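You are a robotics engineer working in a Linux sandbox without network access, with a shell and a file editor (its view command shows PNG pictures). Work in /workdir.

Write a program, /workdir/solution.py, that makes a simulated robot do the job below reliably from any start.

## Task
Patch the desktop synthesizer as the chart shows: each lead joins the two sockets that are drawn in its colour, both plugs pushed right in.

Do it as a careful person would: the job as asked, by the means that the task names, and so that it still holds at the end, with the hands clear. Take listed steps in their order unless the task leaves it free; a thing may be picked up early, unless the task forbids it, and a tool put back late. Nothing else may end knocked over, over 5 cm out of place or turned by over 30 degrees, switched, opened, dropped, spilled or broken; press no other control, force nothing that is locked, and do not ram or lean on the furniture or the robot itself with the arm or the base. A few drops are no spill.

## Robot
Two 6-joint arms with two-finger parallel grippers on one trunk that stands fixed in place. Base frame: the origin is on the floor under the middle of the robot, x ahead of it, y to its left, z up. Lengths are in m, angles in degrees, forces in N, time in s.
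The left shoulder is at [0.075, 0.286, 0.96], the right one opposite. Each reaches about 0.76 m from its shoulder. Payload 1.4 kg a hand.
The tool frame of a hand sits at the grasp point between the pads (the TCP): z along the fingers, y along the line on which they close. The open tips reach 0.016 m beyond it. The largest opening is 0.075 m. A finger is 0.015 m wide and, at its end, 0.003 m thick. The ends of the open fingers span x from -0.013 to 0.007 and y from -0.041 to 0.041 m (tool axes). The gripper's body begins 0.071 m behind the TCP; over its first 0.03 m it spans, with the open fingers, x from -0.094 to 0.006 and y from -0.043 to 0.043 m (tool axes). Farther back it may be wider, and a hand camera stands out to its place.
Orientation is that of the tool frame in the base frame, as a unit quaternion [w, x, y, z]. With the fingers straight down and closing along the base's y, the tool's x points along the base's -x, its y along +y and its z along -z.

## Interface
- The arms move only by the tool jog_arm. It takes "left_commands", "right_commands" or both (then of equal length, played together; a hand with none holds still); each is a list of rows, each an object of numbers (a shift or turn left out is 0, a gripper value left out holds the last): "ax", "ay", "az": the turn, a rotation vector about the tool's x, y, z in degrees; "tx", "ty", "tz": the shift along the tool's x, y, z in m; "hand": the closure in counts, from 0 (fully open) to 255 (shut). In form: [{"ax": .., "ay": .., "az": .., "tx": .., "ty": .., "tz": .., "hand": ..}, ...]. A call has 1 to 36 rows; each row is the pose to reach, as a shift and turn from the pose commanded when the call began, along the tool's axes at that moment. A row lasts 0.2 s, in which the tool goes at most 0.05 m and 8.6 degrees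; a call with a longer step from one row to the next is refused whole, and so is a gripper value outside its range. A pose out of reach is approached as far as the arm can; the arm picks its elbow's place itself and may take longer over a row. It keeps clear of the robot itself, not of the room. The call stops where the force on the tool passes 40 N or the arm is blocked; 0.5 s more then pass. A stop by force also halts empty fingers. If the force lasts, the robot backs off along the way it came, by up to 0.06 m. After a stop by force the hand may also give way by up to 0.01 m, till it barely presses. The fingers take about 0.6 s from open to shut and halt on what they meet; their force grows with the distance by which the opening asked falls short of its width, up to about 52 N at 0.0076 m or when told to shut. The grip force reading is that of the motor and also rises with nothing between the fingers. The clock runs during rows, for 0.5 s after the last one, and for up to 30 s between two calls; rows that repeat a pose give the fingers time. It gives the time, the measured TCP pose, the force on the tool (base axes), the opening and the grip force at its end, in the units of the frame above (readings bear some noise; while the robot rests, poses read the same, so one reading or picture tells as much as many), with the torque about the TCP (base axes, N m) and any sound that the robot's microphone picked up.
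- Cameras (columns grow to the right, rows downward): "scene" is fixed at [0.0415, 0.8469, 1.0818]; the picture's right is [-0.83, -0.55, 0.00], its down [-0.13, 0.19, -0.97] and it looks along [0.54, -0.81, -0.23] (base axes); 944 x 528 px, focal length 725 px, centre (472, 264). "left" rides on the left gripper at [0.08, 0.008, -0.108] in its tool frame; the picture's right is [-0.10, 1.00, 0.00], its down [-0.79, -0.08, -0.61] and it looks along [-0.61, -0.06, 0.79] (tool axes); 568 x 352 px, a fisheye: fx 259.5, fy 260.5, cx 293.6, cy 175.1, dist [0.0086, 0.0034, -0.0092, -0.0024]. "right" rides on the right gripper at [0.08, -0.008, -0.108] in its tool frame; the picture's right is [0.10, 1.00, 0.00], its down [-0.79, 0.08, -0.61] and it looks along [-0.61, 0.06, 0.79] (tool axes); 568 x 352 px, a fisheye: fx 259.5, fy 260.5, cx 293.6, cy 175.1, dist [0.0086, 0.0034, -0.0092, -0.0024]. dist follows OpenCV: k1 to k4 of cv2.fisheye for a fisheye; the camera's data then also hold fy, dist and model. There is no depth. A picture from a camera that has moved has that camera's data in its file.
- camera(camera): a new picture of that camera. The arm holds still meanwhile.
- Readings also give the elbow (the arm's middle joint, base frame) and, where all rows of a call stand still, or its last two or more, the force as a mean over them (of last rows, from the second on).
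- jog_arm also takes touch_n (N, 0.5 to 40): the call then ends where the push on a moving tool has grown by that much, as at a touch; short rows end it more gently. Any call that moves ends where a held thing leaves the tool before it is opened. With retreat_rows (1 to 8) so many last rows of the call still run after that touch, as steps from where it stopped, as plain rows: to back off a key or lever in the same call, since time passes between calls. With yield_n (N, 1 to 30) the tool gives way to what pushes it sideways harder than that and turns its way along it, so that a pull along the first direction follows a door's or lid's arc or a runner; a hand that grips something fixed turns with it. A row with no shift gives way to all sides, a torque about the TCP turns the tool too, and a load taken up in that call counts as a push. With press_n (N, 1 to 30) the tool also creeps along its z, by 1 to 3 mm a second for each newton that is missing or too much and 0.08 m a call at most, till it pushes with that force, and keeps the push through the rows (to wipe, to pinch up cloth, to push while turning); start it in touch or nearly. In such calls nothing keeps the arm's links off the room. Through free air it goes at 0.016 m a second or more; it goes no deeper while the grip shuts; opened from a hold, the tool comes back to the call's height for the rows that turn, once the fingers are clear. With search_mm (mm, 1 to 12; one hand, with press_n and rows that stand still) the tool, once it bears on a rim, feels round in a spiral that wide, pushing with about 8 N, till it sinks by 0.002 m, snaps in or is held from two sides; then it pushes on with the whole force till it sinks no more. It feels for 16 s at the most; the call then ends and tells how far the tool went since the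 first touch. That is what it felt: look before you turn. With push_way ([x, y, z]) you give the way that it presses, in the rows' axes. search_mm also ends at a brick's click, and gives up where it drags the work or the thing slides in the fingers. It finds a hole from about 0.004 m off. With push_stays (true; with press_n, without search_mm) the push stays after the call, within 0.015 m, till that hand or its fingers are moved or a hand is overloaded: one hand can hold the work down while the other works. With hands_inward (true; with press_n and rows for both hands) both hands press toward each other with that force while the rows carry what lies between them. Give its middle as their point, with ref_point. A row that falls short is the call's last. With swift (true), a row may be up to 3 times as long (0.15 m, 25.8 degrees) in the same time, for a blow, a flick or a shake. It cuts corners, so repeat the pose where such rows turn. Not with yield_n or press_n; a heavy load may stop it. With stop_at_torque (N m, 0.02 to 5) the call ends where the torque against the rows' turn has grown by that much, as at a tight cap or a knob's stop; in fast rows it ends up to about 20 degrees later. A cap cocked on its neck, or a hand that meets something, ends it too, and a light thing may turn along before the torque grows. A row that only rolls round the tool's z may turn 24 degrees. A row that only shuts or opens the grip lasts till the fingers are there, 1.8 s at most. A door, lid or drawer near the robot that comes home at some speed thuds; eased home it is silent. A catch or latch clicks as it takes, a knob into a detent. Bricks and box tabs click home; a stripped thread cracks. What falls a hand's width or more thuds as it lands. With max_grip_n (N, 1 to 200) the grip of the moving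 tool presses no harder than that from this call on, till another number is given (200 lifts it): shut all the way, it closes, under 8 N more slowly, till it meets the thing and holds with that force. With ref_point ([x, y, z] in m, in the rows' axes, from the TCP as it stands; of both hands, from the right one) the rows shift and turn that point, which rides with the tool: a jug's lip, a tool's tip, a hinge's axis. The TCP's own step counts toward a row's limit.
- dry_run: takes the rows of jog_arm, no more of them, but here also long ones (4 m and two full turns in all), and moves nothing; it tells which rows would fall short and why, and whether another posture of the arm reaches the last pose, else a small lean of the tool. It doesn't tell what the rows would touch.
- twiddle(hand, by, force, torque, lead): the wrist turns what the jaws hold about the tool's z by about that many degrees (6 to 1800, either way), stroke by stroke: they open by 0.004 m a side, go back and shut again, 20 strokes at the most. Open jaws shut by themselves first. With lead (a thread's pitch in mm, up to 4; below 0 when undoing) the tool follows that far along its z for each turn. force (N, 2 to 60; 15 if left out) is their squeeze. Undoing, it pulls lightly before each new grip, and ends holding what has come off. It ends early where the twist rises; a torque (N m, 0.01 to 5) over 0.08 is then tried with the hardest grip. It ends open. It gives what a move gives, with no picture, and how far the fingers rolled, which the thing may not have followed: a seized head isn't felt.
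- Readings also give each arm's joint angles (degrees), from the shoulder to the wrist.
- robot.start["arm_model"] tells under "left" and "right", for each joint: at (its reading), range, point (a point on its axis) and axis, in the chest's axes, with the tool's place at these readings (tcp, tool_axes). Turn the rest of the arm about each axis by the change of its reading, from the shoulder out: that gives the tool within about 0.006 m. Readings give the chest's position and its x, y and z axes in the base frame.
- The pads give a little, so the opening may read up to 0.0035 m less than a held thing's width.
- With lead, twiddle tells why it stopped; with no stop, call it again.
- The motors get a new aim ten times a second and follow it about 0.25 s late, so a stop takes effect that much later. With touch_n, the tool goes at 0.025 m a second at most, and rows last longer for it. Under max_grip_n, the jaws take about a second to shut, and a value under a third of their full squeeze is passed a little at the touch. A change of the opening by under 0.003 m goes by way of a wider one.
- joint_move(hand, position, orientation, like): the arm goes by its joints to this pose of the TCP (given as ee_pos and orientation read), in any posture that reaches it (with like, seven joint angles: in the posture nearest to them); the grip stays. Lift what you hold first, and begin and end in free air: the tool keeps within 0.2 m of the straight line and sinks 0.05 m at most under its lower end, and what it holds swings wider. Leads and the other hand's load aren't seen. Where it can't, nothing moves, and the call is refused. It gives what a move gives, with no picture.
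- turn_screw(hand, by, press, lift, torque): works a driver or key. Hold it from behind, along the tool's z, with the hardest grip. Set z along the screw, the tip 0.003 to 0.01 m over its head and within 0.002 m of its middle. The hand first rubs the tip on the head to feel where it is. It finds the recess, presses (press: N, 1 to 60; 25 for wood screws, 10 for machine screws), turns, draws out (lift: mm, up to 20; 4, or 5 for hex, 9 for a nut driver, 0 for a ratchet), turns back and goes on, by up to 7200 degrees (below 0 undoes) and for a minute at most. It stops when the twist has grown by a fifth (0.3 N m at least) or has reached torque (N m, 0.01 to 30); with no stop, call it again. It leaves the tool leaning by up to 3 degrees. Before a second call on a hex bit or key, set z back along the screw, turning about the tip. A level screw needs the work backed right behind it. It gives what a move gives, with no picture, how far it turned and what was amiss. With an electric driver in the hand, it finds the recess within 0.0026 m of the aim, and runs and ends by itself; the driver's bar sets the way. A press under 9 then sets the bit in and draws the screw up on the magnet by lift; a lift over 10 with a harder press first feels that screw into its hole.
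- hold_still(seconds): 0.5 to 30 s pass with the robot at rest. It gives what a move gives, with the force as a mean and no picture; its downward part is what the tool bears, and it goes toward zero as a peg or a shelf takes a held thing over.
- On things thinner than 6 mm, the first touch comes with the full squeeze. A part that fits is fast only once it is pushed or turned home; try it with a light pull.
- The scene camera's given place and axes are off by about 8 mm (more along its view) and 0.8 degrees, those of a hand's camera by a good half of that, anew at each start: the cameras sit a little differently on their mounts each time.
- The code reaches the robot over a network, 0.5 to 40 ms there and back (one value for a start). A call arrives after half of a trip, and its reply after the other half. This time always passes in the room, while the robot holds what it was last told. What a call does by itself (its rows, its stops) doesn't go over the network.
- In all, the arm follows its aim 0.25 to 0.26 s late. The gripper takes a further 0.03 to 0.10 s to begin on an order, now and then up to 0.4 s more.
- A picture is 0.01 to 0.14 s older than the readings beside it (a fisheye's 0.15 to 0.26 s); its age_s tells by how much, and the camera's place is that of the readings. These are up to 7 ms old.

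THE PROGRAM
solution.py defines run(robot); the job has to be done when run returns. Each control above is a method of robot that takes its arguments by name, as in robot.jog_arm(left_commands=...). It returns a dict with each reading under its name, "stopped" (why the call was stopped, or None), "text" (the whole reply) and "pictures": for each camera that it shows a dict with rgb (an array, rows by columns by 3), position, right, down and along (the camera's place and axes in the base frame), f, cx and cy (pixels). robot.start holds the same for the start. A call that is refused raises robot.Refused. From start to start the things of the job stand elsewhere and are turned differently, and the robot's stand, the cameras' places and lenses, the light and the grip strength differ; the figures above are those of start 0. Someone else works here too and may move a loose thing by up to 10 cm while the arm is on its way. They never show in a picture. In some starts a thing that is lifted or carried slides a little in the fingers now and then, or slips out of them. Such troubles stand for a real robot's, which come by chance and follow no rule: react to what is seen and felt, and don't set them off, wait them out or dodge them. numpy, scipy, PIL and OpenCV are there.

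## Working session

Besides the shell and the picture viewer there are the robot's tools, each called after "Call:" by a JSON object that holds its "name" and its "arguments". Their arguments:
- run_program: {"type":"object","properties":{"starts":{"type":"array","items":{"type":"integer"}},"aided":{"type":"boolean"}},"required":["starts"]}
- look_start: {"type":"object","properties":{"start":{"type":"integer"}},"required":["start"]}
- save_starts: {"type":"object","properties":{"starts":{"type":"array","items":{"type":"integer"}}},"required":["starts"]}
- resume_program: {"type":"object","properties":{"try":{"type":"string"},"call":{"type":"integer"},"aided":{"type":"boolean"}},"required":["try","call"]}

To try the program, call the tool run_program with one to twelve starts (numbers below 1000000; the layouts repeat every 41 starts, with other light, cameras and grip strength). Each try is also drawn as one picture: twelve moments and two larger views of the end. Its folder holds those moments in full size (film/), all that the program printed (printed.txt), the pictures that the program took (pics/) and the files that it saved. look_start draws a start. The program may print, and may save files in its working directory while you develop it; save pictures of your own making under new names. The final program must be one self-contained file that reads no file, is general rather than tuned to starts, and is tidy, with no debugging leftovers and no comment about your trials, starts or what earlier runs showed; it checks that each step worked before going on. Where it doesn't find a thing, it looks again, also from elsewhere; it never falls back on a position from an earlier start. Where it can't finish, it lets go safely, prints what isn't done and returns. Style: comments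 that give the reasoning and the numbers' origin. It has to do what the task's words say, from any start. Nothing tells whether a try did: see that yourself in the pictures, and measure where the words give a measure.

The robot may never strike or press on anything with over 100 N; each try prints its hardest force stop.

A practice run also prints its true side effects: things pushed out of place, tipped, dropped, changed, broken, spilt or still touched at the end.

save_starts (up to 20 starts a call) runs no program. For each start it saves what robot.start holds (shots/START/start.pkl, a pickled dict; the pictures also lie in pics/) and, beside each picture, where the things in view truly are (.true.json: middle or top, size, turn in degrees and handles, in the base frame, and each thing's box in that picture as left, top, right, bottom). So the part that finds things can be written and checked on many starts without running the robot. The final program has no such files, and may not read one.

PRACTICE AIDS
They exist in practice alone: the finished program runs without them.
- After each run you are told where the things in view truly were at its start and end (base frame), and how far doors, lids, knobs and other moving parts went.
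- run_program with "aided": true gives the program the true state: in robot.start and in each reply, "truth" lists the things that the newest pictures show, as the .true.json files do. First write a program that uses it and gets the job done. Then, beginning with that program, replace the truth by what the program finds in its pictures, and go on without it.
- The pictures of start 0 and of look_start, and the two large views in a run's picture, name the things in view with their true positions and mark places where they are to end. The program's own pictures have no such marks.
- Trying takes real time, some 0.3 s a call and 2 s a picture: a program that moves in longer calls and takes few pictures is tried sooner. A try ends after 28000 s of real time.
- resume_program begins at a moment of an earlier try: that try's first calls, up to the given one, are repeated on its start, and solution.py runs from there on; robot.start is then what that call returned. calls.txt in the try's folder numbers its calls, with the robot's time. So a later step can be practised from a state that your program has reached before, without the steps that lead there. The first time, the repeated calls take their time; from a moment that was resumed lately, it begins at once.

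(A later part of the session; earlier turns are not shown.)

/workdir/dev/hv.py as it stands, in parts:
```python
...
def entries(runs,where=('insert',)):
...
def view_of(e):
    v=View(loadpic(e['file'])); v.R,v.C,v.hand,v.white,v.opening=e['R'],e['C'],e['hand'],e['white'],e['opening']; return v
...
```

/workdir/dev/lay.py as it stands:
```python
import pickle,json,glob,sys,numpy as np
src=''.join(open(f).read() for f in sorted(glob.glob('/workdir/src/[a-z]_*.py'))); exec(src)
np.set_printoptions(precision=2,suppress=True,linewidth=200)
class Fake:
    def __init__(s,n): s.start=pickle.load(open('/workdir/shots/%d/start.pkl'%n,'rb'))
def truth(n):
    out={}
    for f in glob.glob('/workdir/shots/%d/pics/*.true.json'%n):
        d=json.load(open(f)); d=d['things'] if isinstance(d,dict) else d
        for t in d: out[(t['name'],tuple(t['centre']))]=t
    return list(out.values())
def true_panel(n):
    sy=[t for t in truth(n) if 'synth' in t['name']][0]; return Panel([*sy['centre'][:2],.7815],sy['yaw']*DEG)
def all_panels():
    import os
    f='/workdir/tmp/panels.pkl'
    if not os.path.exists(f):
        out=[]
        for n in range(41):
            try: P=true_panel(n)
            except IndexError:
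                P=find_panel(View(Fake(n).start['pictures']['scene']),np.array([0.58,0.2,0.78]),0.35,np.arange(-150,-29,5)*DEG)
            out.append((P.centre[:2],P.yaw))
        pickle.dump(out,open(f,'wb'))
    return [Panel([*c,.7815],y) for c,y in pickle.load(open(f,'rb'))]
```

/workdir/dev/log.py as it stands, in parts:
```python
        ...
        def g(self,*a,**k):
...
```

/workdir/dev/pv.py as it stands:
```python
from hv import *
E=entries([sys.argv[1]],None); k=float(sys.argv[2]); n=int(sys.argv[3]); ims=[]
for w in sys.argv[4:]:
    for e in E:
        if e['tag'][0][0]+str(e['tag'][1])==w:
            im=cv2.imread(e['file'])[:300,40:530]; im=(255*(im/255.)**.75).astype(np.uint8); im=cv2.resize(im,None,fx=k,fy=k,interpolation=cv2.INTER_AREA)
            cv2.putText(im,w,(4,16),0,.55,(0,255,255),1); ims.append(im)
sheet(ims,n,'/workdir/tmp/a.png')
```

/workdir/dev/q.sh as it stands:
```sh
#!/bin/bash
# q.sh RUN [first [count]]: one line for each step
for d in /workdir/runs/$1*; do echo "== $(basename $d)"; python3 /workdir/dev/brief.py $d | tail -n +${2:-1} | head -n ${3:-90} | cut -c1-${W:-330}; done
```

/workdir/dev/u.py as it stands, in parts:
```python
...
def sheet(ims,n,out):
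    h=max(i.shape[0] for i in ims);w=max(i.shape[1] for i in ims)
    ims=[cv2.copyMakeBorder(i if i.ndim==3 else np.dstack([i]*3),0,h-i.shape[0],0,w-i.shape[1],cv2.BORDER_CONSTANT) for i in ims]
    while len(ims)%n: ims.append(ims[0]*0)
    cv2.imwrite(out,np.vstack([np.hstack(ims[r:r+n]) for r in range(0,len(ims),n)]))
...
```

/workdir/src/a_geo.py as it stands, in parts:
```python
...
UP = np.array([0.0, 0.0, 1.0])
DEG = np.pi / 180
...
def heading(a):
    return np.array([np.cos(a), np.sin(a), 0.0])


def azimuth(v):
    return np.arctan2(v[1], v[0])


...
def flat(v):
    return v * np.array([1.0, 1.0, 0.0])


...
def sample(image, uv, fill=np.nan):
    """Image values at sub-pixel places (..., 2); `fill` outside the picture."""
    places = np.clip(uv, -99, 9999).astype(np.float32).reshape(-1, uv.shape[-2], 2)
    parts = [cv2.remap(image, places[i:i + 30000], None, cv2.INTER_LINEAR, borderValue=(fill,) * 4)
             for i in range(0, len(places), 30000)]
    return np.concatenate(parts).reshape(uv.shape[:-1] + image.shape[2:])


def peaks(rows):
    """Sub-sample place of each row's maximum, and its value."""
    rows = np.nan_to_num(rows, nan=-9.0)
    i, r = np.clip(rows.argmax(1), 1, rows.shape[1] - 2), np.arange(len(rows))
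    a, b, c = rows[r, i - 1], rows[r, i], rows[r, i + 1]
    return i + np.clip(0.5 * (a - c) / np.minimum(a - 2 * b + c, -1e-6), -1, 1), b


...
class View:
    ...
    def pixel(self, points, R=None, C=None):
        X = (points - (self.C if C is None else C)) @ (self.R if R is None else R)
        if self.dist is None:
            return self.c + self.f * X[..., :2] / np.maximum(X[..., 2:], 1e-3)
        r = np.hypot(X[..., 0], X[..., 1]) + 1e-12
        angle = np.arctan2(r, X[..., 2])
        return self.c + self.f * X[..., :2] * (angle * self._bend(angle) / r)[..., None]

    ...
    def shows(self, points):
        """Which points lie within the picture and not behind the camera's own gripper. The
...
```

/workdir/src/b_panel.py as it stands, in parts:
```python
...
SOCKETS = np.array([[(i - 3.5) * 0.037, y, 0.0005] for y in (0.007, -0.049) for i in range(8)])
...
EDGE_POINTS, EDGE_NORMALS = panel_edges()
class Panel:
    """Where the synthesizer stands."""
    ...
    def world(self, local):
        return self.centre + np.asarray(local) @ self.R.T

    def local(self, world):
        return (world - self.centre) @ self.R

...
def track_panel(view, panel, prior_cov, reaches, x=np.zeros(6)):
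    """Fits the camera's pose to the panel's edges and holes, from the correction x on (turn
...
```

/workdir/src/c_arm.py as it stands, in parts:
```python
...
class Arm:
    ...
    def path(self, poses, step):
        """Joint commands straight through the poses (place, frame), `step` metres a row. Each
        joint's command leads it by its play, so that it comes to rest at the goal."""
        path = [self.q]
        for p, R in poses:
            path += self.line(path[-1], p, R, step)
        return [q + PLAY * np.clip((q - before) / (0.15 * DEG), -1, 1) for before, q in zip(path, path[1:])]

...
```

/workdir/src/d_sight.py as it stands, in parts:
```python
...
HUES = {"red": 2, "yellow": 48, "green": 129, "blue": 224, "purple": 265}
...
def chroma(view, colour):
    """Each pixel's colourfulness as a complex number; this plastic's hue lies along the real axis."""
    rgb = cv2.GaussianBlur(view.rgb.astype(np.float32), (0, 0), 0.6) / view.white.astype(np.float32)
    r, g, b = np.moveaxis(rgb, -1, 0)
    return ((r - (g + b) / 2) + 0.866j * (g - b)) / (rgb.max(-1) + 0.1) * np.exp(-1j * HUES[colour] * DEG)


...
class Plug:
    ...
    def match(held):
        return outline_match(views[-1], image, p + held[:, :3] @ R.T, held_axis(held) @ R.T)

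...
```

View /workdir/tmp/a.png

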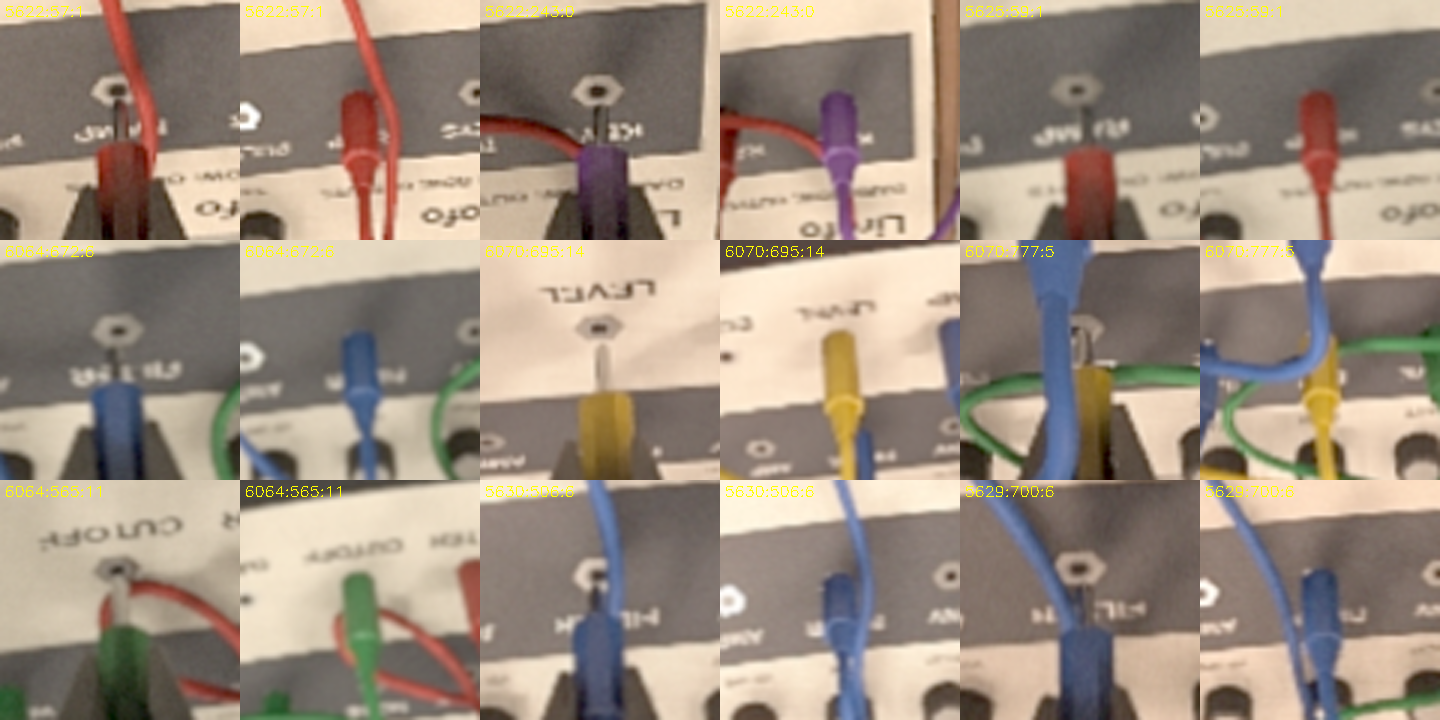

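```bash
cd /workdir/dev; cat > rimdata.py <<'EOF'
from hv import *
import re
out=[]
for d in sorted(glob.glob('/workdir/runs/05[0-6]*')+glob.glob('/workdir/runs/060*')):
    run=os.path.basename(d)
    E=[e for e in entries([run],None) if e['run']==run]
    if not E or 'seated' not in E[0]: continue
    for i,e in enumerate(E):
        if e['tag'][0]!='left' or not e['truth']: continue
        P=Panel(*e['panel']); T=e['truth']; T=T['things'] if isinstance(T,dict) else T
        sy=[t for t in T if 'synth' in t['name']]
        if not sy: continue
        TP=Panel([*sy[0]['centre'][:2],.7815],sy[0]['yaw']*DEG)
        for t in T:
            if 'patch plug' in t['name'] and .79<t['centre'][2]<.802 and t['tilt']<9:
                loc=TP.local(np.array(t['centre'])); k=np.linalg.norm((SOCKETS-loc)[:,:2],axis=1).argmin()
                if np.linalg.norm((SOCKETS[k]-loc)[:2])<.005 and np.linalg.norm(P.world(SOCKETS[k])-e['C'])<.3:
                    out.append(dict(e={a:e[a] for a in ('file','R','C','hand','white','opening','panel','run','tag','where','n')},k=int(k),colour=t['name'].split()[0],z=round(t['centre'][2]*1e3),tilt=t['tilt'],mine=bool(np.linalg.norm(flat(P.world(SOCKETS[k])-e['hand'][0]-e['hand'][1][:,2]*np.linalg.norm(P.world(SOCKETS[k])-e['hand'][0])))<.025)))
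pickle.dump(out,open('/workdir/tmp/rim.pkl','wb'))
import collections
print(len(out),sorted(collections.Counter((o['z'],o['e']['opening']<.014,o['mine']) for o in out).items()))
EOF
python3 rimdata.py
```

```text
19871 [((794, False, False), 5937), ((794, False, True), 488), ((794, True, False), 12029), ((794, True, True), 645), ((795, False, False), 33), ((795, False, True), 6), ((795, True, False), 70), ((795, True, True), 19), ((796, False, False), 98), ((796, False, True), 9), ((796, True, False), 34), ((796, True, True), 23), ((797, False, False), 68), ((797, True, False), 261), ((797, True, True), 4), ((798, True, True), 18), ((799, True, True), 7), ((800, True, True), 60), ((801, True, True), 62)]
```

```bash
cd /workdir/dev; cat > rim.py <<'EOF'
from hv import *
import collections,random
def rim_heights(view,panel,k,colour):
    tint=chroma(view,colour).real.astype(np.float32)
    mouth=panel.world(SOCKETS[k]); toward=azimuth(view.C-mouth)
    hs=np.arange(-.005,.0121,.00025)
    pts=mouth+np.array([heading(toward+a*DEG)*.0052 for a in (-45,-25,0,25,45)])[:,None]+UP*hs[:,None]
    prof=sample(tint,view.pixel(pts),0)
    step=prof[:,12:]-prof[:,:-12]
    at,val=peaks(step)
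    return (hs[0]+(at+6)*.00025)*1e3,val
if __name__=='__main__':
    D=pickle.load(open('/workdir/tmp/rim.pkl','rb')); random.seed(0); G=collections.defaultdict(list)
    for o in D:
        if o['mine']: G[o['e']['opening']<.014,o['z']].append(o)
    for key in sorted(G):
        r=[]
        for o in random.sample(G[key],min(150,len(G[key]))):
            h,v=rim_heights(view_of(o['e']),Panel(*o['e']['panel']),o['k'],o['colour']); o['h']=h;o['v']=v
            r.append((np.median(h),np.median(v),np.sort(h)[3]-np.sort(h)[1]))
        r=np.array(r); print(key,len(r),'h',np.percentile(r[:,0],[0,2,10,50,90,98,100]).round(1),'v',np.percentile(r[:,1],[2,10,50]).round(2),'spread',np.percentile(r[:,2],[50,90]).round(1))
    pickle.dump(G,open('/workdir/tmp/rim2.pkl','wb'))
EOF
python3 rim.py
```

```text
(False, 794) 150 h [-2.8 -0.7 -0.3  0.2  1.7  5.  10. ] v [0.11 0.19 0.27] spread [0.4 1.2]
(False, 795) 6 h [ 2.   2.   2.   3.1  9.3 10.3 10.5] v [0.2  0.22 0.35] spread [3.6 9.6]
(False, 796) 9 h [0.6 0.7 0.9 2.1 2.9 3.1 3.2] v [0.03 0.05 0.17] spread [2.  7.3]
(True, 794) 150 h [-1.8 -0.7 -0.3  0.3  6.2 10.5 10.5] v [0.03 0.06 0.33] spread [0.3 4.4]
(True, 795) 19 h [-0.7 -0.4  0.1  1.   6.5  9.6 10.5] v [0.04 0.05 0.28] spread [0.5 5.4]
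(True, 796) 23 h [0.5 0.6 1.1 2.2 3.3 3.8 3.9] v [0.18 0.26 0.38] spread [0.6 1.2]
(True, 797) 4 h [2.5 2.5 2.5 3.2 4.  4.1 4.1] v [0.36 0.37 0.4 ] spread [0.7 1.4]
(True, 798) 18 h [ 2.2  2.4  3.2  4.2  6.2 10.  10.1] v [0.02 0.04 0.37] spread [0.2 0.8]
(True, 799) 7 h [4.1 4.1 4.1 4.2 4.9 5.6 5.7] v [0.08 0.19 0.28] spread [0.2 1.9]
(True, 800) 60 h [-2.2  4.6  4.9  5.8  6.5  7.1  7.3] v [0.18 0.3  0.37] spread [0.3 1. ]
(True, 801) 62 h [5.5 5.6 5.8 6.6 7.5 7.7 7.8] v [0.19 0.3  0.41] spread [0.3 0.8]
```

```bash
cd /workdir/dev; cat > rim3.py <<'EOF'
from rim import *
G=pickle.load(open('/workdir/tmp/rim2.pkl','rb')); ims=[]
for key in [(False,794),(False,795),(False,796),(True,794)]:
    S=[o for o in G[key] if 'h' in o]
    good=[o for o in S if np.median(o['v'])>.15 and np.sort(o['h'])[3]-np.sort(o['h'])[1]<1]
    print(key,len(S),len(good),np.percentile([np.median(o['h']) for o in good],[0,5,50,95,100]).round(1) if good else '')
    for o in S:
        if key[0]==False and (key[1]!=794 or np.median(o['h'])>1.2) and len(ims)<28:
            e=o['e']; v=view_of(e); P=Panel(*e['panel']); c=v.pixel(P.world(SOCKETS[o['k']]+UP*.004)); im=cv2.getRectSubPix(v.rgb[:,:,::-1].copy(),(50,50),tuple(map(float,c)))
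            im=cv2.resize((255*(im/255.)**.6).astype(np.uint8),None,fx=4,fy=4,interpolation=cv2.INTER_CUBIC)
            cv2.putText(im,'%d %.1f %.2f %s'%(o['z'],np.median(o['h']),np.median(o['v']),e['where'][-1][:3] if e['where'] else ''),(2,14),0,.5,(0,255,255),1); ims.append(im)
sheet(ims,7,'/workdir/tmp/a.png')
EOF
python3 rim3.py
```

```text
(False, 794) 150 125 [-0.7 -0.4  0.1  1.8  4.7]
(False, 795) 6 3 [ 2.   2.   2.1  9.7 10.5]
(False, 796) 9 4 [0.6 0.8 2.1 2.4 2.4]
(True, 794) 150 106 [-0.6 -0.4  0.2  1.1  8.3]
```

View /workdir/tmp/a.png

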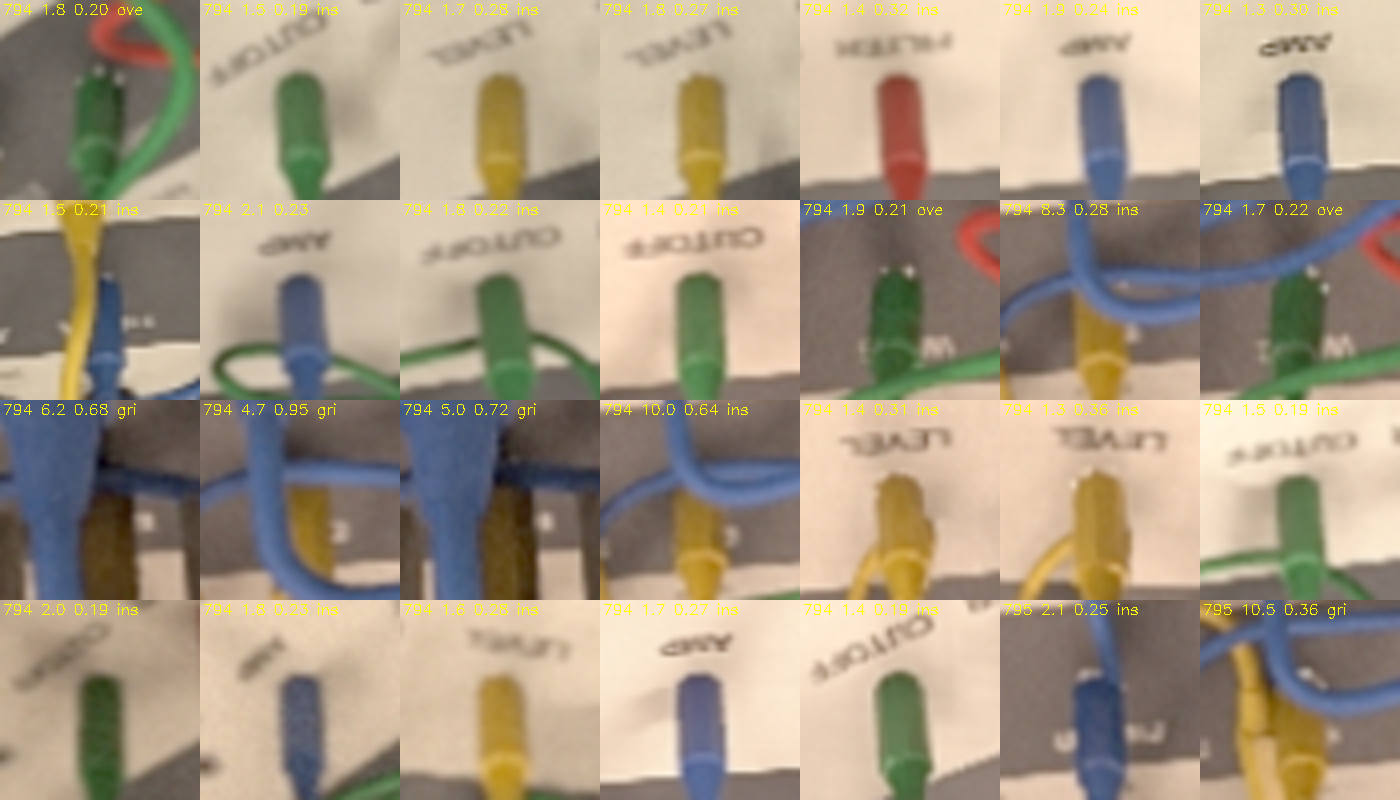

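```bash
cd /workdir/dev; cat > rim.py <<'EOF'
from hv import *
import collections,random
def profiles(view,panel,k):
    mouth=panel.world(SOCKETS[k]); toward=azimuth(view.C-mouth)
    hs=np.arange(-.007,.0121,.00025)
    pts=mouth+np.array([heading(toward+a*DEG)*.0052 for a in (-45,-25,0,25,45)])[:,None]+UP*hs[:,None]
    rgb=cv2.GaussianBlur(view.rgb.astype(np.float32),(0,0),.6)/view.white.astype(np.float32)
    return sample(rgb,view.pixel(pts),0), bool(view.shows(pts[:,20:44]).all())
if __name__=='__main__':
    D=pickle.load(open('/workdir/tmp/rim.pkl','rb')); random.seed(0); G=collections.defaultdict(list)
    for o in D: G[o['mine'],o['e']['opening']<.014,o['z']].append(o)
    out=[]
    for key in sorted(G):
        if not key[0] and key[1]: continue
        for o in random.sample(G[key],min(900,len(G[key]))):
            v=view_of(o['e']); P=Panel(*o['e']['panel']); o['p'],o['shows']=profiles(v,P,o['k']); s=v.C-P.world(SOCKETS[o['k']]); o['dist']=np.linalg.norm(s); o['elev']=np.arcsin(s[2]/o['dist'])/DEG; out.append(o)
    pickle.dump(out,open('/workdir/tmp/rim2.pkl','wb'))
EOF
python3 rim.py; cat > rim4.py <<'EOF'
from lay import *
import collections
D=pickle.load(open('/workdir/tmp/rim2.pkl','rb'))
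def gap(o):
    rgb=o['p']; r,g,b=np.moveaxis(rgb,-1,0); c=((r-(g+b)/2)+.866j*(g-b))*np.exp(-1j*HUES[o['colour']]*DEG); n=c/(rgb.max(-1)+.1)
    at,val=peaks(c.real[:,12:]-c.real[:,:-12]); h=-7+(at+6)*.25
    i=np.clip(np.round(at).astype(int)+6,8,len(c[0])-9); rows=np.arange(5)
    inner,outer=n[rows,i+8],n[rows,i-8]
    ok=(inner.real>.17)&(np.abs(np.angle(inner))<25*DEG)&(np.abs(outer)<.2)
    if ok.sum()<3 or not o['shows']: return None
    return np.median(h[ok])
if __name__=='__main__':
  G=collections.defaultdict(list)
  for o in D:
    o['g']=gap(o); grp='held' if o['e']['opening']<.014 else 'near' if o['mine'] else 'insp' if 'inspect' in (o['e']['where'] or []) else 'far%d'%(o['elev']<60)
    G[grp,o['z']].append(o)
  for key in sorted(G):
    h=[o['g'] for o in G[key] if o['g'] is not None]
    print(key,len(G[key]),len(h),np.percentile(h,[0,1,5,50,95,99,100]).round(1) if h else '', 'd%.2f el%.0f'%(np.median([o['dist'] for o in G[key]]),np.median([o['elev'] for o in G[key]])))
  for c in HUES:
    for row in (0,1):
        S=[o for o in G['held',794] if o['colour']==c and o['k']//8==row]; h=[o['g'] for o in S if o['g'] is not None]; print(c,row,len(S),len(h),np.percentile(h,[5,50,95]).round(1),end=' | ')
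    print()
EOF
python3 rim4.py
```

```text
('far0', 794) 105 43 [-1.  -0.9 -0.7  0.2  2.   2.6  2.7] d0.25 el64
('far0', 795) 2 0  d0.21 el64
('far0', 796) 34 16 [1.2 1.2 1.2 1.8 2.2 2.3 2.3] d0.23 el64
('far1', 794) 720 320 [-4.2 -1.3 -0.3  0.4  2.4  3.1  3.7] d0.26 el42
('far1', 795) 28 8 [0.7 0.7 0.8 1.6 2.  2.1 2.1] d0.26 el35
('far1', 796) 60 26 [1.  1.  1.2 1.8 2.5 4.8 5.6] d0.26 el55
('far1', 797) 60 12 [-2.3 -2.3 -2.   3.9  4.9  5.   5.1] d0.25 el41
('held', 794) 645 266 [-3.7 -0.6 -0.3  0.1  1.   2.5  6.7] d0.16 el33
('held', 795) 19 5 [0.1 0.1 0.2 0.5 1.1 1.2 1.2] d0.16 el32
('held', 796) 23 16 [1.  1.  1.1 1.9 3.8 4.1 4.2] d0.16 el33
('held', 797) 4 3 [2.3 2.3 2.4 3.  4.1 4.2 4.2] d0.16 el41
('held', 798) 18 15 [2.9 3.  3.4 4.1 4.8 5.  5. ] d0.16 el30
('held', 799) 7 6 [4.1 4.1 4.1 4.2 4.3 4.3 4.3] d0.17 el31
('held', 800) 60 58 [4.6 4.7 4.9 5.9 6.8 7.1 7.2] d0.16 el35
('held', 801) 62 53 [5.6 5.6 5.8 6.6 7.5 7.6 7.7] d0.16 el34
('insp', 794) 75 51 [-0.3 -0.3 -0.1  0.6  1.8  2.   2. ] d0.27 el42
('insp', 795) 3 1 [0.5 0.5 0.5 0.5 0.5 0.5 0.5] d0.28 el39
('insp', 796) 4 3 [2.6 2.6 2.6 2.8 2.9 2.9 2.9] d0.27 el44
('insp', 797) 8 2 [4.3 4.3 4.3 4.5 4.7 4.7 4.7] d0.27 el43
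('near', 794) 488 378 [-2.5 -1.3 -0.5  0.1  1.7  2.3  2.6] d0.24 el48
('near', 795) 6 0  d0.22 el44
('near', 796) 9 4 [0.3 0.3 0.6 2.3 2.5 2.5 2.5] d0.24 el49
red 0 54 37 [-0.3 -0.   0.7] | Traceback (most recent call last):
  File "/workdir/dev/rim4.py", line 22, in <module>
    S=[o for o in G['held',794] if o['colour']==c and o['k']//8==row]; h=[o['g'] for o in S if o['g'] is not None]; print(c,row,len(S),len(h),np.percentile(h,[5,50,95]).round(1),end=' | ')
                                                                                                                                              ~~~~~~~~~~~~~^^^^^^^^^^^^^
    return _quantile_unchecked(
        a, q, axis, out, overwrite_input, method, keepdims, weights)
    return _ureduce(a,
                    func=_quantile_ureduce_func,
    ...<5 lines>...
                    overwrite_input=overwrite_input,
                    method=method)
    r = func(a, **kwargs)
    result = _quantile(arr,
                       quantiles=q,
    ...<2 lines>...
                       out=out,
                       weights=wgt)
    slices_having_nans = np.isnan(arr[-1, ...])
                                  ~~~^^^^^^^^^
IndexError: index -1 is out of bounds for axis 0 with size 0
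```

```bash
cd /workdir/dev; cat > rim5.py <<'EOF'
from rim4 import *
def parts(o):
    rgb=o['p']; r,g,b=np.moveaxis(rgb,-1,0); c=((r-(g+b)/2)+.866j*(g-b))*np.exp(-1j*HUES[o['colour']]*DEG); n=c/(rgb.max(-1)+.1)
    at,val=peaks(c.real[:,12:]-c.real[:,:-12]); h=-7+(at+6)*.25
    i=np.clip(np.round(at).astype(int)+6,8,len(c[0])-9); rows=np.arange(5)
    inner,outer=n[rows,i+8],n[rows,i-8]
    return np.median(h),np.median(inner.real),np.median(np.abs(outer)),o['shows'],np.median(rgb[rows,i+8].max(-1)),np.median(rgb[rows,i-8].max(-1))
for grp in ('held','near'):
  for c in HUES:
    for row in (0,1):
        S=[o for o in D if o['z']==794 and o['mine'] and (o['e']['opening']<.014)==(grp=='held') and o['colour']==c and o['k']//8==row]; r=np.array([parts(o) for o in S])
        print(grp,c,row,len(S),'h',np.percentile(r[:,0],[5,25,50,75,95]).round(1),'in',np.percentile(r[:,1],[10,50]).round(2),'out',np.percentile(r[:,2],[50,90]).round(2),'shows %.2f'%r[:,3].mean(),'br',np.median(r[:,4:],0).round(2))
EOF
python3 rim5.py
```

```text
held red 0 54 h [-0.4 -0.1 -0.   0.2  0.7] in [0.59 0.63] out [0.07 0.15] shows 0.74 br [0.36 0.26]
held red 1 30 h [-0.1  0.1  0.2  0.3  0.5] in [0.5  0.53] out [0.11 0.13] shows 0.00 br [0.33 0.7 ]
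held yellow 0 50 h [-0.4  0.5  3.7  4.7  9.1] in [-0.53  0.03] out [0.49 0.56] shows 0.32 br [0.46 0.63]
held yellow 1 34 h [-0.1 -0.   0.1  0.3  0.5] in [0.55 0.59] out [0.12 0.13] shows 0.56 br [0.56 0.85]
held green 0 41 h [-0.4 -0.1  0.   0.1  0.4] in [0.38 0.45] out [0.03 0.06] shows 0.80 br [0.27 0.25]
held green 1 33 h [-0.1  0.1  0.3  0.4  0.7] in [0.25 0.33] out [0.1  0.11] shows 0.27 br [0.3  0.79]
held blue 0 180 h [-1.3 -0.1  0.6  5.7 10.5] in [-0.64  0.32] out [0.2  0.66] shows 0.67 br [0.44 0.43]
held blue 1 48 h [-0.3  0.   0.2  0.4  0.8] in [0.27 0.34] out [0.08 0.1 ] shows 0.33 br [0.32 0.75]
held purple 0 150 h [-2.5 -0.1  0.1  0.4  5.5] in [0.26 0.39] out [0.07 0.16] shows 0.55 br [0.33 0.28]
held purple 1 25 h [-0.1  0.   0.1  0.4  0.6] in [0.2  0.29] out [0.09 0.13] shows 0.32 br [0.29 0.83]
near red 0 29 h [-0.3 -0.   0.2  0.3  0.8] in [0.46 0.57] out [0.15 0.23] shows 1.00 br [0.48 0.43]
near red 1 28 h [0.2 0.3 0.5 0.8 1.1] in [0.45 0.5 ] out [0.12 0.15] shows 1.00 br [0.61 1.13]
near yellow 0 41 h [-0.3  0.7  3.2  5.6 10.5] in [-0.26  0.3 ] out [0.44 0.52] shows 1.00 br [0.6  0.75]
near yellow 1 40 h [-0.1  0.3  0.6  0.9  1.2] in [0.43 0.48] out [0.14 0.16] shows 1.00 br [0.79 1.15]
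near green 0 76 h [-5.5 -0.5 -0.   0.3  0.9] in [0.02 0.3 ] out [0.07 0.37] shows 1.00 br [0.35 0.38]
near green 1 28 h [0.2 0.5 0.7 1.1 1.3] in [0.22 0.28] out [0.09 0.09] shows 1.00 br [0.48 1.04]
near blue 0 47 h [-0.8 -0.3  0.   0.2  0.9] in [0.13 0.45] out [0.13 0.4 ] shows 1.00 br [0.45 0.42]
near blue 1 29 h [-0.2  0.3  1.2  1.7  2.4] in [0.26 0.31] out [0.05 0.09] shows 0.97 br [0.5  0.82]
near purple 0 157 h [-0.5 -0.1  0.   0.3  1.5] in [0.31 0.4 ] out [0.12 0.2 ] shows 1.00 br [0.39 0.36]
near purple 1 13 h [1.1 1.5 1.8 2.2 2.3] in [0.24 0.28] out [0.06 0.09] shows 1.00 br [0.5  0.94]
```

```bash
cd /workdir/dev; cat > rim6.py <<'EOF'
from rim4 import *
def gap2(o,mode):
    rgb=o['p']; hue=np.exp(-1j*HUES[o['colour']]*DEG)
    def ch(x): r,g,b=np.moveaxis(x,-1,0); return ((r-(g+b)/2)+.866j*(g-b))*hue
    n=ch(rgb)/(rgb.max(-1)+.1)
    s={'lin':lambda:ch(rgb).real,'g2':lambda:ch(rgb**2).real,'g1.5':lambda:ch(rgb**1.5).real,'n':lambda:n.real,'dark':lambda:ch(rgb).real-.3*rgb.min(-1),'dark2':lambda:ch(rgb).real-.15*rgb.min(-1)}[mode]()
    at,val=peaks(s[:,12:]-s[:,:-12]); h=-7+(at+6)*.25
    i=np.clip(np.round(at).astype(int)+6,10,len(s[0])-11); rows=np.arange(5)
    inner,outer=n[rows,i+10],n[rows,i-10]
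    ok=(inner.real>.17)&(np.abs(np.angle(inner))<25*DEG)&(np.abs(outer)<.2)
    return np.median(h[ok]) if ok.sum()>=3 else None
for mode in ('lin','g1.5','dark','dark2'):
  G=collections.defaultdict(list)
  for o in D:
    grp='held' if o['e']['opening']<.014 else 'free' if o['elev']<55 else None
    if grp and o['z'] in (794,796,797): G[grp,min(o['z'],796),o['k']//8].append(gap2(o,mode))
  for key in sorted(G):
    h=[g for g in G[key] if g is not None]
    if len(h)>4: print(mode,key,len(G[key]),len(h),np.percentile(h,[1,5,50,95,99]).round(1))
EOF
python3 rim6.py
```

```text
lin ('free', 794, 0) 620 425 [-1.1 -0.5  0.1  1.2  1.8]
lin ('free', 794, 1) 499 350 [-1.4 -0.4  0.7  2.2  2.7]
lin ('free', 796, 0) 72 26 [-3.7 -3.2  1.2  4.7  5. ]
lin ('free', 796, 1) 30 13 [0.2 0.8 2.4 2.8 2.9]
lin ('held', 794, 0) 475 307 [-3.7 -0.5  0.   0.9  2.4]
lin ('held', 794, 1) 170 161 [-0.3 -0.1  0.2  0.7  0.9]
lin ('held', 796, 0) 26 19 [1.  1.  2.2 4.1 4.2]
g1.5 ('free', 794, 0) 620 414 [-1.5 -1.1 -0.2  0.5  1.8]
g1.5 ('free', 794, 1) 499 242 [-2.5 -1.4 -0.5  0.3  1.9]
g1.5 ('free', 796, 0) 72 22 [-2.7 -2.   2.5  3.7  3.9]
g1.5 ('free', 796, 1) 30 11 [-0.2  0.4  2.   2.4  2.6]
g1.5 ('held', 794, 0) 475 303 [-4.1 -1.  -0.1  0.5  1.1]
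g1.5 ('held', 794, 1) 170 158 [-0.9 -0.8 -0.2  0.4  0.7]
g1.5 ('held', 796, 0) 26 19 [0.9 1.1 1.5 4.  4.2]
dark ('free', 794, 0) 620 440 [-1.3 -0.4  0.2  1.2  2.3]
dark ('free', 794, 1) 499 312 [-1.8 -0.8  0.2  1.   1.6]
dark ('free', 796, 0) 72 28 [-3.9 -2.6  0.6  4.6  4.9]
dark ('free', 796, 1) 30 14 [-0.   0.3  2.2  2.8  2.9]
dark ('held', 794, 0) 475 311 [-3.8 -0.5  0.   0.9  2.4]
dark ('held', 794, 1) 170 161 [-0.4 -0.3  0.   0.4  0.9]
dark ('held', 796, 0) 26 19 [1.  1.1 2.2 4.  4.1]
dark2 ('free', 794, 0) 620 432 [-1.2 -0.5  0.2  1.1  2. ]
dark2 ('free', 794, 1) 499 320 [-1.7 -0.7  0.3  1.2  2.1]
dark2 ('free', 796, 0) 72 27 [-3.6 -2.8  0.9  4.7  4.9]
dark2 ('free', 796, 1) 30 14 [0.  0.5 2.2 2.8 2.9]
dark2 ('held', 794, 0) 475 309 [-3.7 -0.5  0.   0.9  1.8]
dark2 ('held', 794, 1) 170 161 [-0.3 -0.2  0.1  0.5  0.9]
dark2 ('held', 796, 0) 26 19 [1.  1.1 2.2 4.1 4.2]
```

```bash
cd /workdir/dev; python3 pv.py 060_start66 0.75 4 l108 l111 l112 l113 l114 l117 l118 l119 l162 l164 l471 l476; grep -n "l11[1-9] \|l47[16] \|l481 \|l16[2-4] " ../runs/060_start66/printed.txt | cut -c1-120
```

```text
343:#523      l111 - gre [ 7.9 -2.2 18.7] tilt 79 lean -0 z 748 @pic
346:#529      l112 - gre [14.8 -1.2  7.4] tilt 58 lean 24 z 826 @tip
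347:#531      l113 18/18 7/7 h1 gre [13.5 -0.   8.4] tilt 58 lean 23 z 782 @tip
354:#544      l114 14/14 37/37 h7  @ove
356:#548      l115 17/18 22/22 h5 gre [26.7 -2.  57.4] tilt 91 lean 22 z 746 @pic
357:#551      l116 17/18 21/21 h5 gre [21.9  1.1 37.9] tilt 91 lean 23 z 746 @pic
358:#554      l117 18/18 22/22 h5 gre [ 9.  -0.6 17.3] tilt 91 lean 23 z 746 @pic
361:#560      l118 - gre [ 8.9 -1.1 13.9] tilt 91 lean 24 z 832 @tip
362:#562      l119 18/18 5/5 h0 gre [ 8.9 -0.2 14.9] tilt 91 lean 24 z 783 @tip
475:#745      l162 - gre [ 7.4 -4.  19.1] tilt 99 lean 0 z 748 @pic
478:#751      l163 18/18 1/1 h0 gre [8.6 1.8 8.6] tilt 77 lean 23 z 831 @tip
479:#753      l164 18/18 7/7 h1 gre [8.9 1.6 8.5] tilt 77 lean 23 z 782 @tip
1277:#2054      l471 17/18 1/1 h0 OFF gre [6.7 3.4 6.3] tilt 78 lean 23 z 831 @tip
1291:#2080      l476 1/18 2/19 h0 OFF gre [11.7  3.4  9.4] tilt 74 lean 23 z 830 @tip
1305:#2106      l481 18/18 2/3 h0 OFF gre [8.3 3.3 8.2] tilt 65 lean 22 z 828 @tip
```

View /workdir/tmp/a.png

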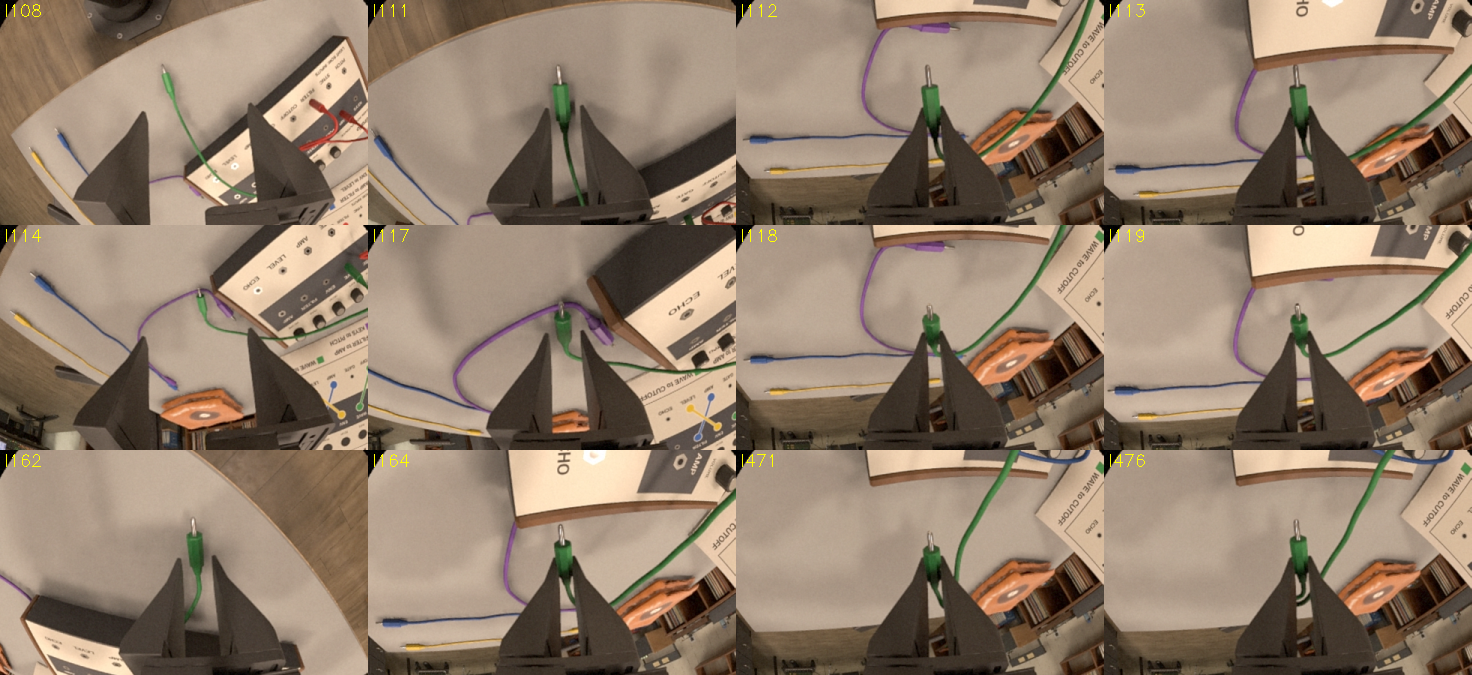

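```bash
cd /workdir/dev; cat > tipstat2.py <<'EOF'
import sys,re,glob,numpy as np
rows=[]
for r in sys.argv[1:]:
  for d in sorted(glob.glob('/workdir/runs/%s*'%r)):
    try: lines=open(d+'/printed.txt').read().split('\n')
    except Exception: continue
    cur=None; second=False; last=None
    for l in lines:
        m=re.match(r'#(\d+) +tip_up (\w+) (\S+)',l)
        if m: cur=dict(run=d[-11:],n=int(m[1]),c=m[2],side=m[3],v=[],out='?',pick=last,tilt=0); rows.append(cur); continue
        m=re.match(r'#(\d+) +l\d+ .*\[ *(\S+) +(\S+) +(\S+) *\] tilt (\d+) lean (-?\d+) z (\d+) @(\w+)',l)
        if m:
            v=[float(x) for x in m.groups()[1:7]]
            if m[8]=='pic': last=v
            if cur and m[8]=='tip': cur['v'].append(v)
        if cur:
            m=re.match(r' +tilt (\d+)',l)
            if m: cur['tilt']=int(m[1])
            if '!! tip_up' in l: cur['out']='drop' if 'hold' in l or 'left the' in l else 'other:'+l[-20:]; cur=None
            elif l.strip().startswith('held'): cur['out']='ok'; cur['last']=cur['v'][-1]
            elif re.match(r'#\d+ +(insert|lay|plug_in)',l): cur=None
R=[r for r in rows if len(r['v'])>=2 and r['out'] in('ok','drop')]
print(len(R),sum(r['out']=='drop' for r in R))
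for r in R:
    if r['out']=='drop': print(r['run'],r['n'],r['c'],r['side'],'T%d'%r['tilt'],r['pick'][:5],r['v'][1])
ok=np.array([r['v'][1] for r in R if r['out']=='ok']); print('ok pct',np.percentile(ok,[0,2,10,50,90,98,100],axis=0).round(1))
A=np.array([r['v'][1]+[r['out']=='drop',r['side'] in('1.00','-1.00')] for r in R]); 
for name,val,bins in (('tilt',A[:,3],[0,45,55,62,66,70,75,80,120]),('x',A[:,0],[0,6,8,10,11,12,13,14,20]),('z',A[:,2],[0,4,6,8,10,12,20]),('rear x',A[:,0]-16*np.sin(np.radians(A[:,3]+A[:,4])),[-20,-10,-8,-6,-5,-4,-3,-2,5]),('rear z',A[:,2]-16*np.cos(np.radians(A[:,3]+A[:,4])),[-20,0,3,6,8,10,12,14,30])):
    print(name,' '.join('%g..%g:%d/%d'%(a,b,A[(val>=a)&(val<b),6].sum(),((val>=a)&(val<b)).sum()) for a,b in zip(bins,bins[1:])))
print('second',A[A[:,7]==1,6].sum(),(A[:,7]==1).sum())
EOF
python3 tipstat2.py 05 060
```

```text
195 16
052_start22 156 purple 1 T0 [21.0, 4.1, 13.9, 90.0, 24.0] [16.0, -1.0, 7.4, 94.0, 22.0, 780.0]
/052_start4 369 green 1.00 T0 [8.1, 2.9, 14.0, 69.0, 0.0] [11.3, -0.7, 7.4, 68.0, 22.0, 782.0]
/056_start1 655 purple -1.00 T0 [11.6, 0.3, 17.9, 94.0, -0.0] [9.5, -0.1, 8.7, 71.0, 22.0, 780.0]
056_start25 225 purple 1 T15 [8.2, 0.5, 20.0, 90.0, 0.0] [12.0, -0.4, 8.8, 69.0, 22.0, 781.0]
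056_start25 398 green 1 T15 [0.1, -13.1, 23.4, 90.0, 0.0] [-8.7, 10.2, 8.8, 67.0, 23.0, 790.0]
056_start25 650 blue 1 T15 [17.4, 4.7, 19.7, 90.0, -0.0] [9.1, -3.9, 12.0, 68.0, 23.0, 781.0]
056_start25 909 yellow 1 T15 [12.9, 5.6, 21.2, 90.0, 0.0] [9.9, -3.1, 10.5, 66.0, 23.0, 784.0]
056_start29 549 blue 1 T15 [8.1, 0.4, 21.4, 90.0, -0.0] [8.8, 0.7, 9.8, 68.0, 23.0, 779.0]
056_start29 1259 blue 1.00 T0 [10.9, 2.0, 20.4, 86.0, 0.0] [10.5, 1.8, 8.1, 69.0, 22.0, 782.0]
060_start66 527 green 1.00 T15 [7.9, -2.2, 18.7, 79.0, -0.0] [13.5, -0.0, 8.4, 58.0, 23.0, 782.0]
060_start66 558 green 1.00 T15 [9.0, -0.6, 17.3, 91.0, 23.0] [8.9, -0.2, 14.9, 91.0, 24.0, 783.0]
060_start66 589 green 1.00 T15 [10.4, -1.9, 18.2, 91.0, 23.0] [6.7, -1.5, 12.8, 84.0, 23.0, 777.0]
060_start66 620 green 1.00 T15 [11.5, 0.9, 22.6, 91.0, 16.0] [7.4, 1.8, 13.0, 83.0, 23.0, 777.0]
060_start66 749 green 1.00 T15 [7.4, -4.0, 19.1, 99.0, 0.0] [8.9, 1.6, 8.5, 77.0, 23.0, 782.0]
060_start66 1390 green 1.00 T15 [16.0, 1.6, 11.0, 74.0, 24.0] [11.9, 1.0, 4.1, 75.0, 24.0, 788.0]
060_start66 1908 green 1.00 T15 [6.7, -0.5, 20.3, 84.0, 8.0] [10.4, 0.9, 10.5, 70.0, 23.0, 781.0]
ok pct [[ 2.20e+00 -3.50e+00  3.30e+00  4.20e+01  2.10e+01  7.74e+02]
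 [ 5.30e+00 -2.60e+00  4.50e+00  4.40e+01  2.10e+01  7.77e+02]
 [ 7.80e+00 -1.10e+00  5.70e+00  4.90e+01  2.20e+01  7.78e+02]
 [ 1.05e+01  5.00e-01  8.90e+00  6.50e+01  2.20e+01  7.81e+02]
 [ 1.29e+01  2.30e+00  1.13e+01  7.10e+01  2.30e+01  7.84e+02]
 [ 1.50e+01  3.00e+00  1.33e+01  7.92e+01  2.40e+01  7.86e+02]
 [ 1.93e+01  3.30e+00  1.65e+01  9.80e+01  2.40e+01  7.88e+02]]
tilt 0..45:0/5 45..55:0/53 55..62:1/25 62..66:0/9 66..70:7/63 70..75:2/23 75..80:2/9 80..120:4/8
x 0..6:0/7 6..8:2/15 8..10:6/53 10..11:2/39 11..12:2/40 12..13:1/21 13..14:1/11 14..20:1/8
z 0..4:0/2 4..6:1/23 6..8:2/45 8..10:7/58 10..12:2/54 12..20:4/13
rear x -20..-10:0/6 -10..-8:1/9 -8..-6:6/42 -6..-5:3/50 -5..-4:1/42 -4..-3:2/25 -3..-2:1/9 -2..5:1/11
rear z -20..0:0/13 0..3:0/29 3..6:1/34 6..8:2/13 8..10:4/21 10..12:4/66 12..14:1/13 14..30:4/6
second 10.0 94
```

```bash
cd /workdir/dev; cat > ov.py <<'EOF'
from hv import *
E=entries([sys.argv[1]],None); ims=[]
for w in sys.argv[2:]:
    for e in E:
        if e['tag'][0][0]+str(e['tag'][1])==w:
            v=view_of(e); P=Panel(*e['panel']); im=cv2.resize(v.rgb[:130,120:460,::-1],None,fx=2,fy=2,interpolation=cv2.INTER_CUBIC); pts=P.world(EDGE_POINTS)
            for uv,s in zip(v.pixel(pts),v.shows(pts)): cv2.circle(im,(int((uv[0]-120+.5)*2),int((uv[1]+.5)*2)),2,(0,0,255) if s else (255,0,0),-1)
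            cv2.putText(im,w,(4,16),0,.55,(0,255,255),1); ims.append(im)
            x,info,share=track_panel(v,P,np.diag([.4*DEG]*3+[.003]*3)**2,(9,4,2.5)); print(w,share,getattr(v,'counts',None),x[:3]/DEG,x[3:]*1e3)
sheet(ims,2,'/workdir/tmp/a.png')
EOF
python3 ov.py 060_start66 l471 l476 l481 l486; grep -n "scene share" -B2 -A1 ../runs/060_start66/printed.txt | tail -22 | cut -c1-130
```

```text
l471 0.25 ([(15, 18), (0, 2)], 0) [-0.1   0.16  0.34] [ 0.36 -0.86  0.26]
l476 0.6666666666666666 ([(17, 18), (1, 1)], 0) [-0.07  0.17  0.53] [ 2.12  0.61 -0.21]
l481 0.25 ([(17, 18), (0, 2)], 0) [-0.09  0.25  0.48] [ 0.17  0.07 -0.37]
l486 0.8 ([(17, 18), (3, 3)], 0) [-0.02  0.09  0.12] [ 0.19 -0.17  0.06]
401:   scene share 1.0121951219512195
402-#642      l133 2/18 3/19 h0 OFF gre [28.3 -1.4 71. ] tilt 98 lean 15 z 749 @pic
--
408-#646      l134 17/18 26/26 h5  @ove
409-#647  pick left green [0.567 0.092]/148 1
410:   scene share 1.0
411-#651      l135 18/18 18/18 h4 gre [18.4  1.  61.1] tilt 98 lean 14 z 749 @pic
--
1274-#2051  tip_up green 1.00
1275-   tilt 15
1276:   scene share 0.8421052631578947
1277-#2054      l471 17/18 1/1 h0 OFF gre [6.7 3.4 6.3] tilt 78 lean 23 z 831 @tip
--
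1288-#2077  tip_up green 1.00
1289-   tilt 15
1290:   scene share 0.7631578947368421
1291-#2080      l476 1/18 2/19 h0 OFF gre [11.7  3.4  9.4] tilt 74 lean 23 z 830 @tip
--
1302-#2103  tip_up green 1.00
1303-   tilt 15
1304:   scene share 0.7894736842105263
1305-#2106      l481 18/18 2/3 h0 OFF gre [8.3 3.3 8.2] tilt 65 lean 22 z 828 @tip
```

View /workdir/tmp/a.png

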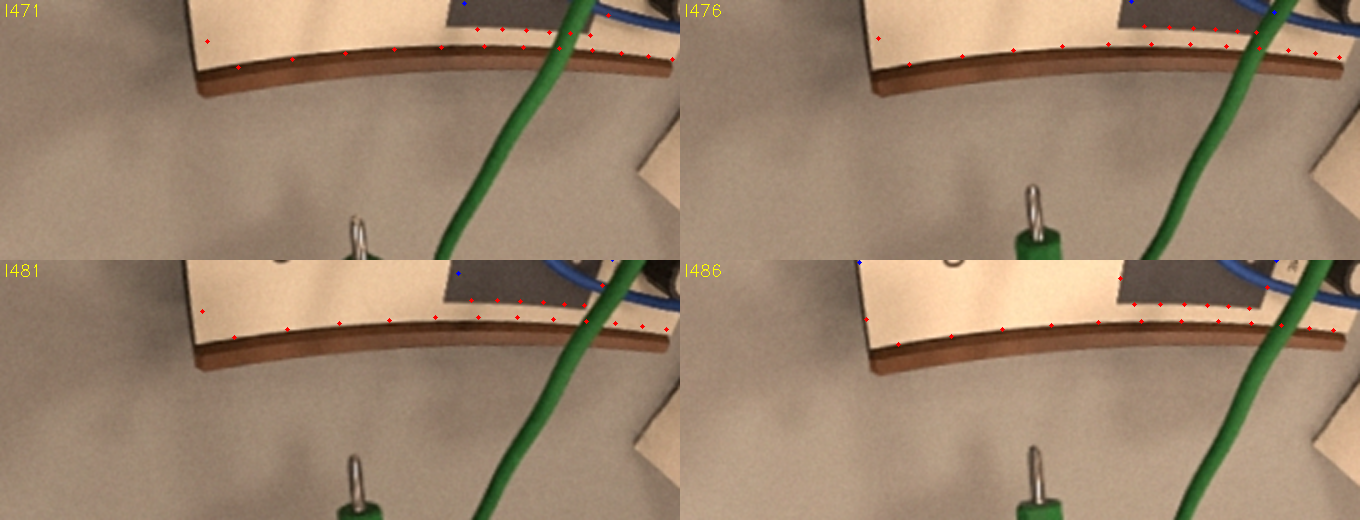

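```bash
cd /workdir/dev; W=330 ./q.sh 060_start64 1 8; W=330 ./q.sh 060_start42 4 3; grep -n "#5[0-9] \|#6[0-9] " ../runs/060_start64/printed.txt | cut -c1-130 | head -12; python3 landed2.py 060 | tail -22 | cut -c1-170
```

```text
== 060_start64
 ov
#22 red pickr[0.342-0.219]/-176 ST lay pickl[0.3750.015]/180 {l8[7 0 16]t77/-0} tip {l12[1 0 18]t17/23} h[-1 0 21]18 s.30 lay #81ins1 {l14[0 0 17]t3/19} h[-1 0 22]19 s.43 T-3.6 L[0 -1 -7] P0/0+14 d-13.6f11(794t3) P1/0+20 d-13.7f11(794t0)
#108 red ov ov ov ov ov ov pickl[0.4340.079]/-96 {l28[17 0 71]t73/7} #125 !! pick: the red plug cannot be gripped as it lies
   DOWN
#127 red ov ov ov ov ov pickl[0.4340.079]/-96 {l36[11 2 20]t73/16} #153 !! pick: the left hand does not hold the red plug
   DOWN
#156 red ov ov ov ov ov UNPLUG STANDING D6:-13 D9:-12 D12:-12 D15:-9 <#184 heard: pop> D18:62 lay #191ins1 {l48[-5 -1 20]t1/27} h[-3 0 19]28 s.55 T-0.1 L[0 0 -6] P0/0+14 d-13.8f11(794t0) P1/0+19 d-13.9f11(794t0)
#218 red ov ov ov ov ov ov pickl[0.410.405]/87 {l64[9 4 19]t90/0} tip {l68[-2 -2 18]t2/22} h[-3 0 19]25 s.43 #262ins10 {l70[-3 0 18]t2/25} h[-1 0 16]25 s.37 T0.3 L[-2 -1 -5] P0/0+14 d-13.8f9(794t2) P1/0+19 d-14.2f9(794t1)
== 060_start42
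#172 purple pickr[0.563-0.26]/-1 {r8[-12 7 24]t90/16} #187 !! pick: the right hand does not hold the purple plug
   DOWN
#190 purple ov pickr[0.539-0.267]/1 ST lay pickl[0.33-0.015]/150 {l44[5 0 17]t85/-0} tip {l48[0 1 18]t8/22} h[0 0 18]31 s.44 lay #258ins0@40/0 {l50[0 0 18]t1/31} h[0 0 18]31 s.36 T-0.6 L[1 -1 -4] P0/0+14 d-13.7f10(794t1) P1/0+18 d-14.2f9(794t1)
18:#52      l7 - red [ 3.8  1.  35.6] tilt 77 lean -0 z 748 @pic
19:#55      l8 - red [ 6.9 -0.5 15.5] tilt 77 lean -0 z 748 @pic
20:#59  tip_up red 1
22:#61      l9 18/18 1/2 h0 red [10.7  1.1  9.1] tilt 55 lean 23 z 828 @tip
23:#63      l10 18/18 7/7 h2 red [11.4  0.6  9.7] tilt 55 lean 23 z 782 @tipTraceback (most recent call last):
  File "/workdir/dev/landed2.py", line 12, in <module>
    if m and lay: last=(m.group(2),int(m.group(3)),float(m.group(4))); lay=False
                                                   ~~~~~^^^^^^^^^^^^
ValueError: could not convert string to float: '40/0'
```

```bash
cd /workdir/dev; python3 pv.py 060_start64 0.75 4 l12 l13 l22 l23 l27 l28 l35 l36
```

```text
(no output)
```

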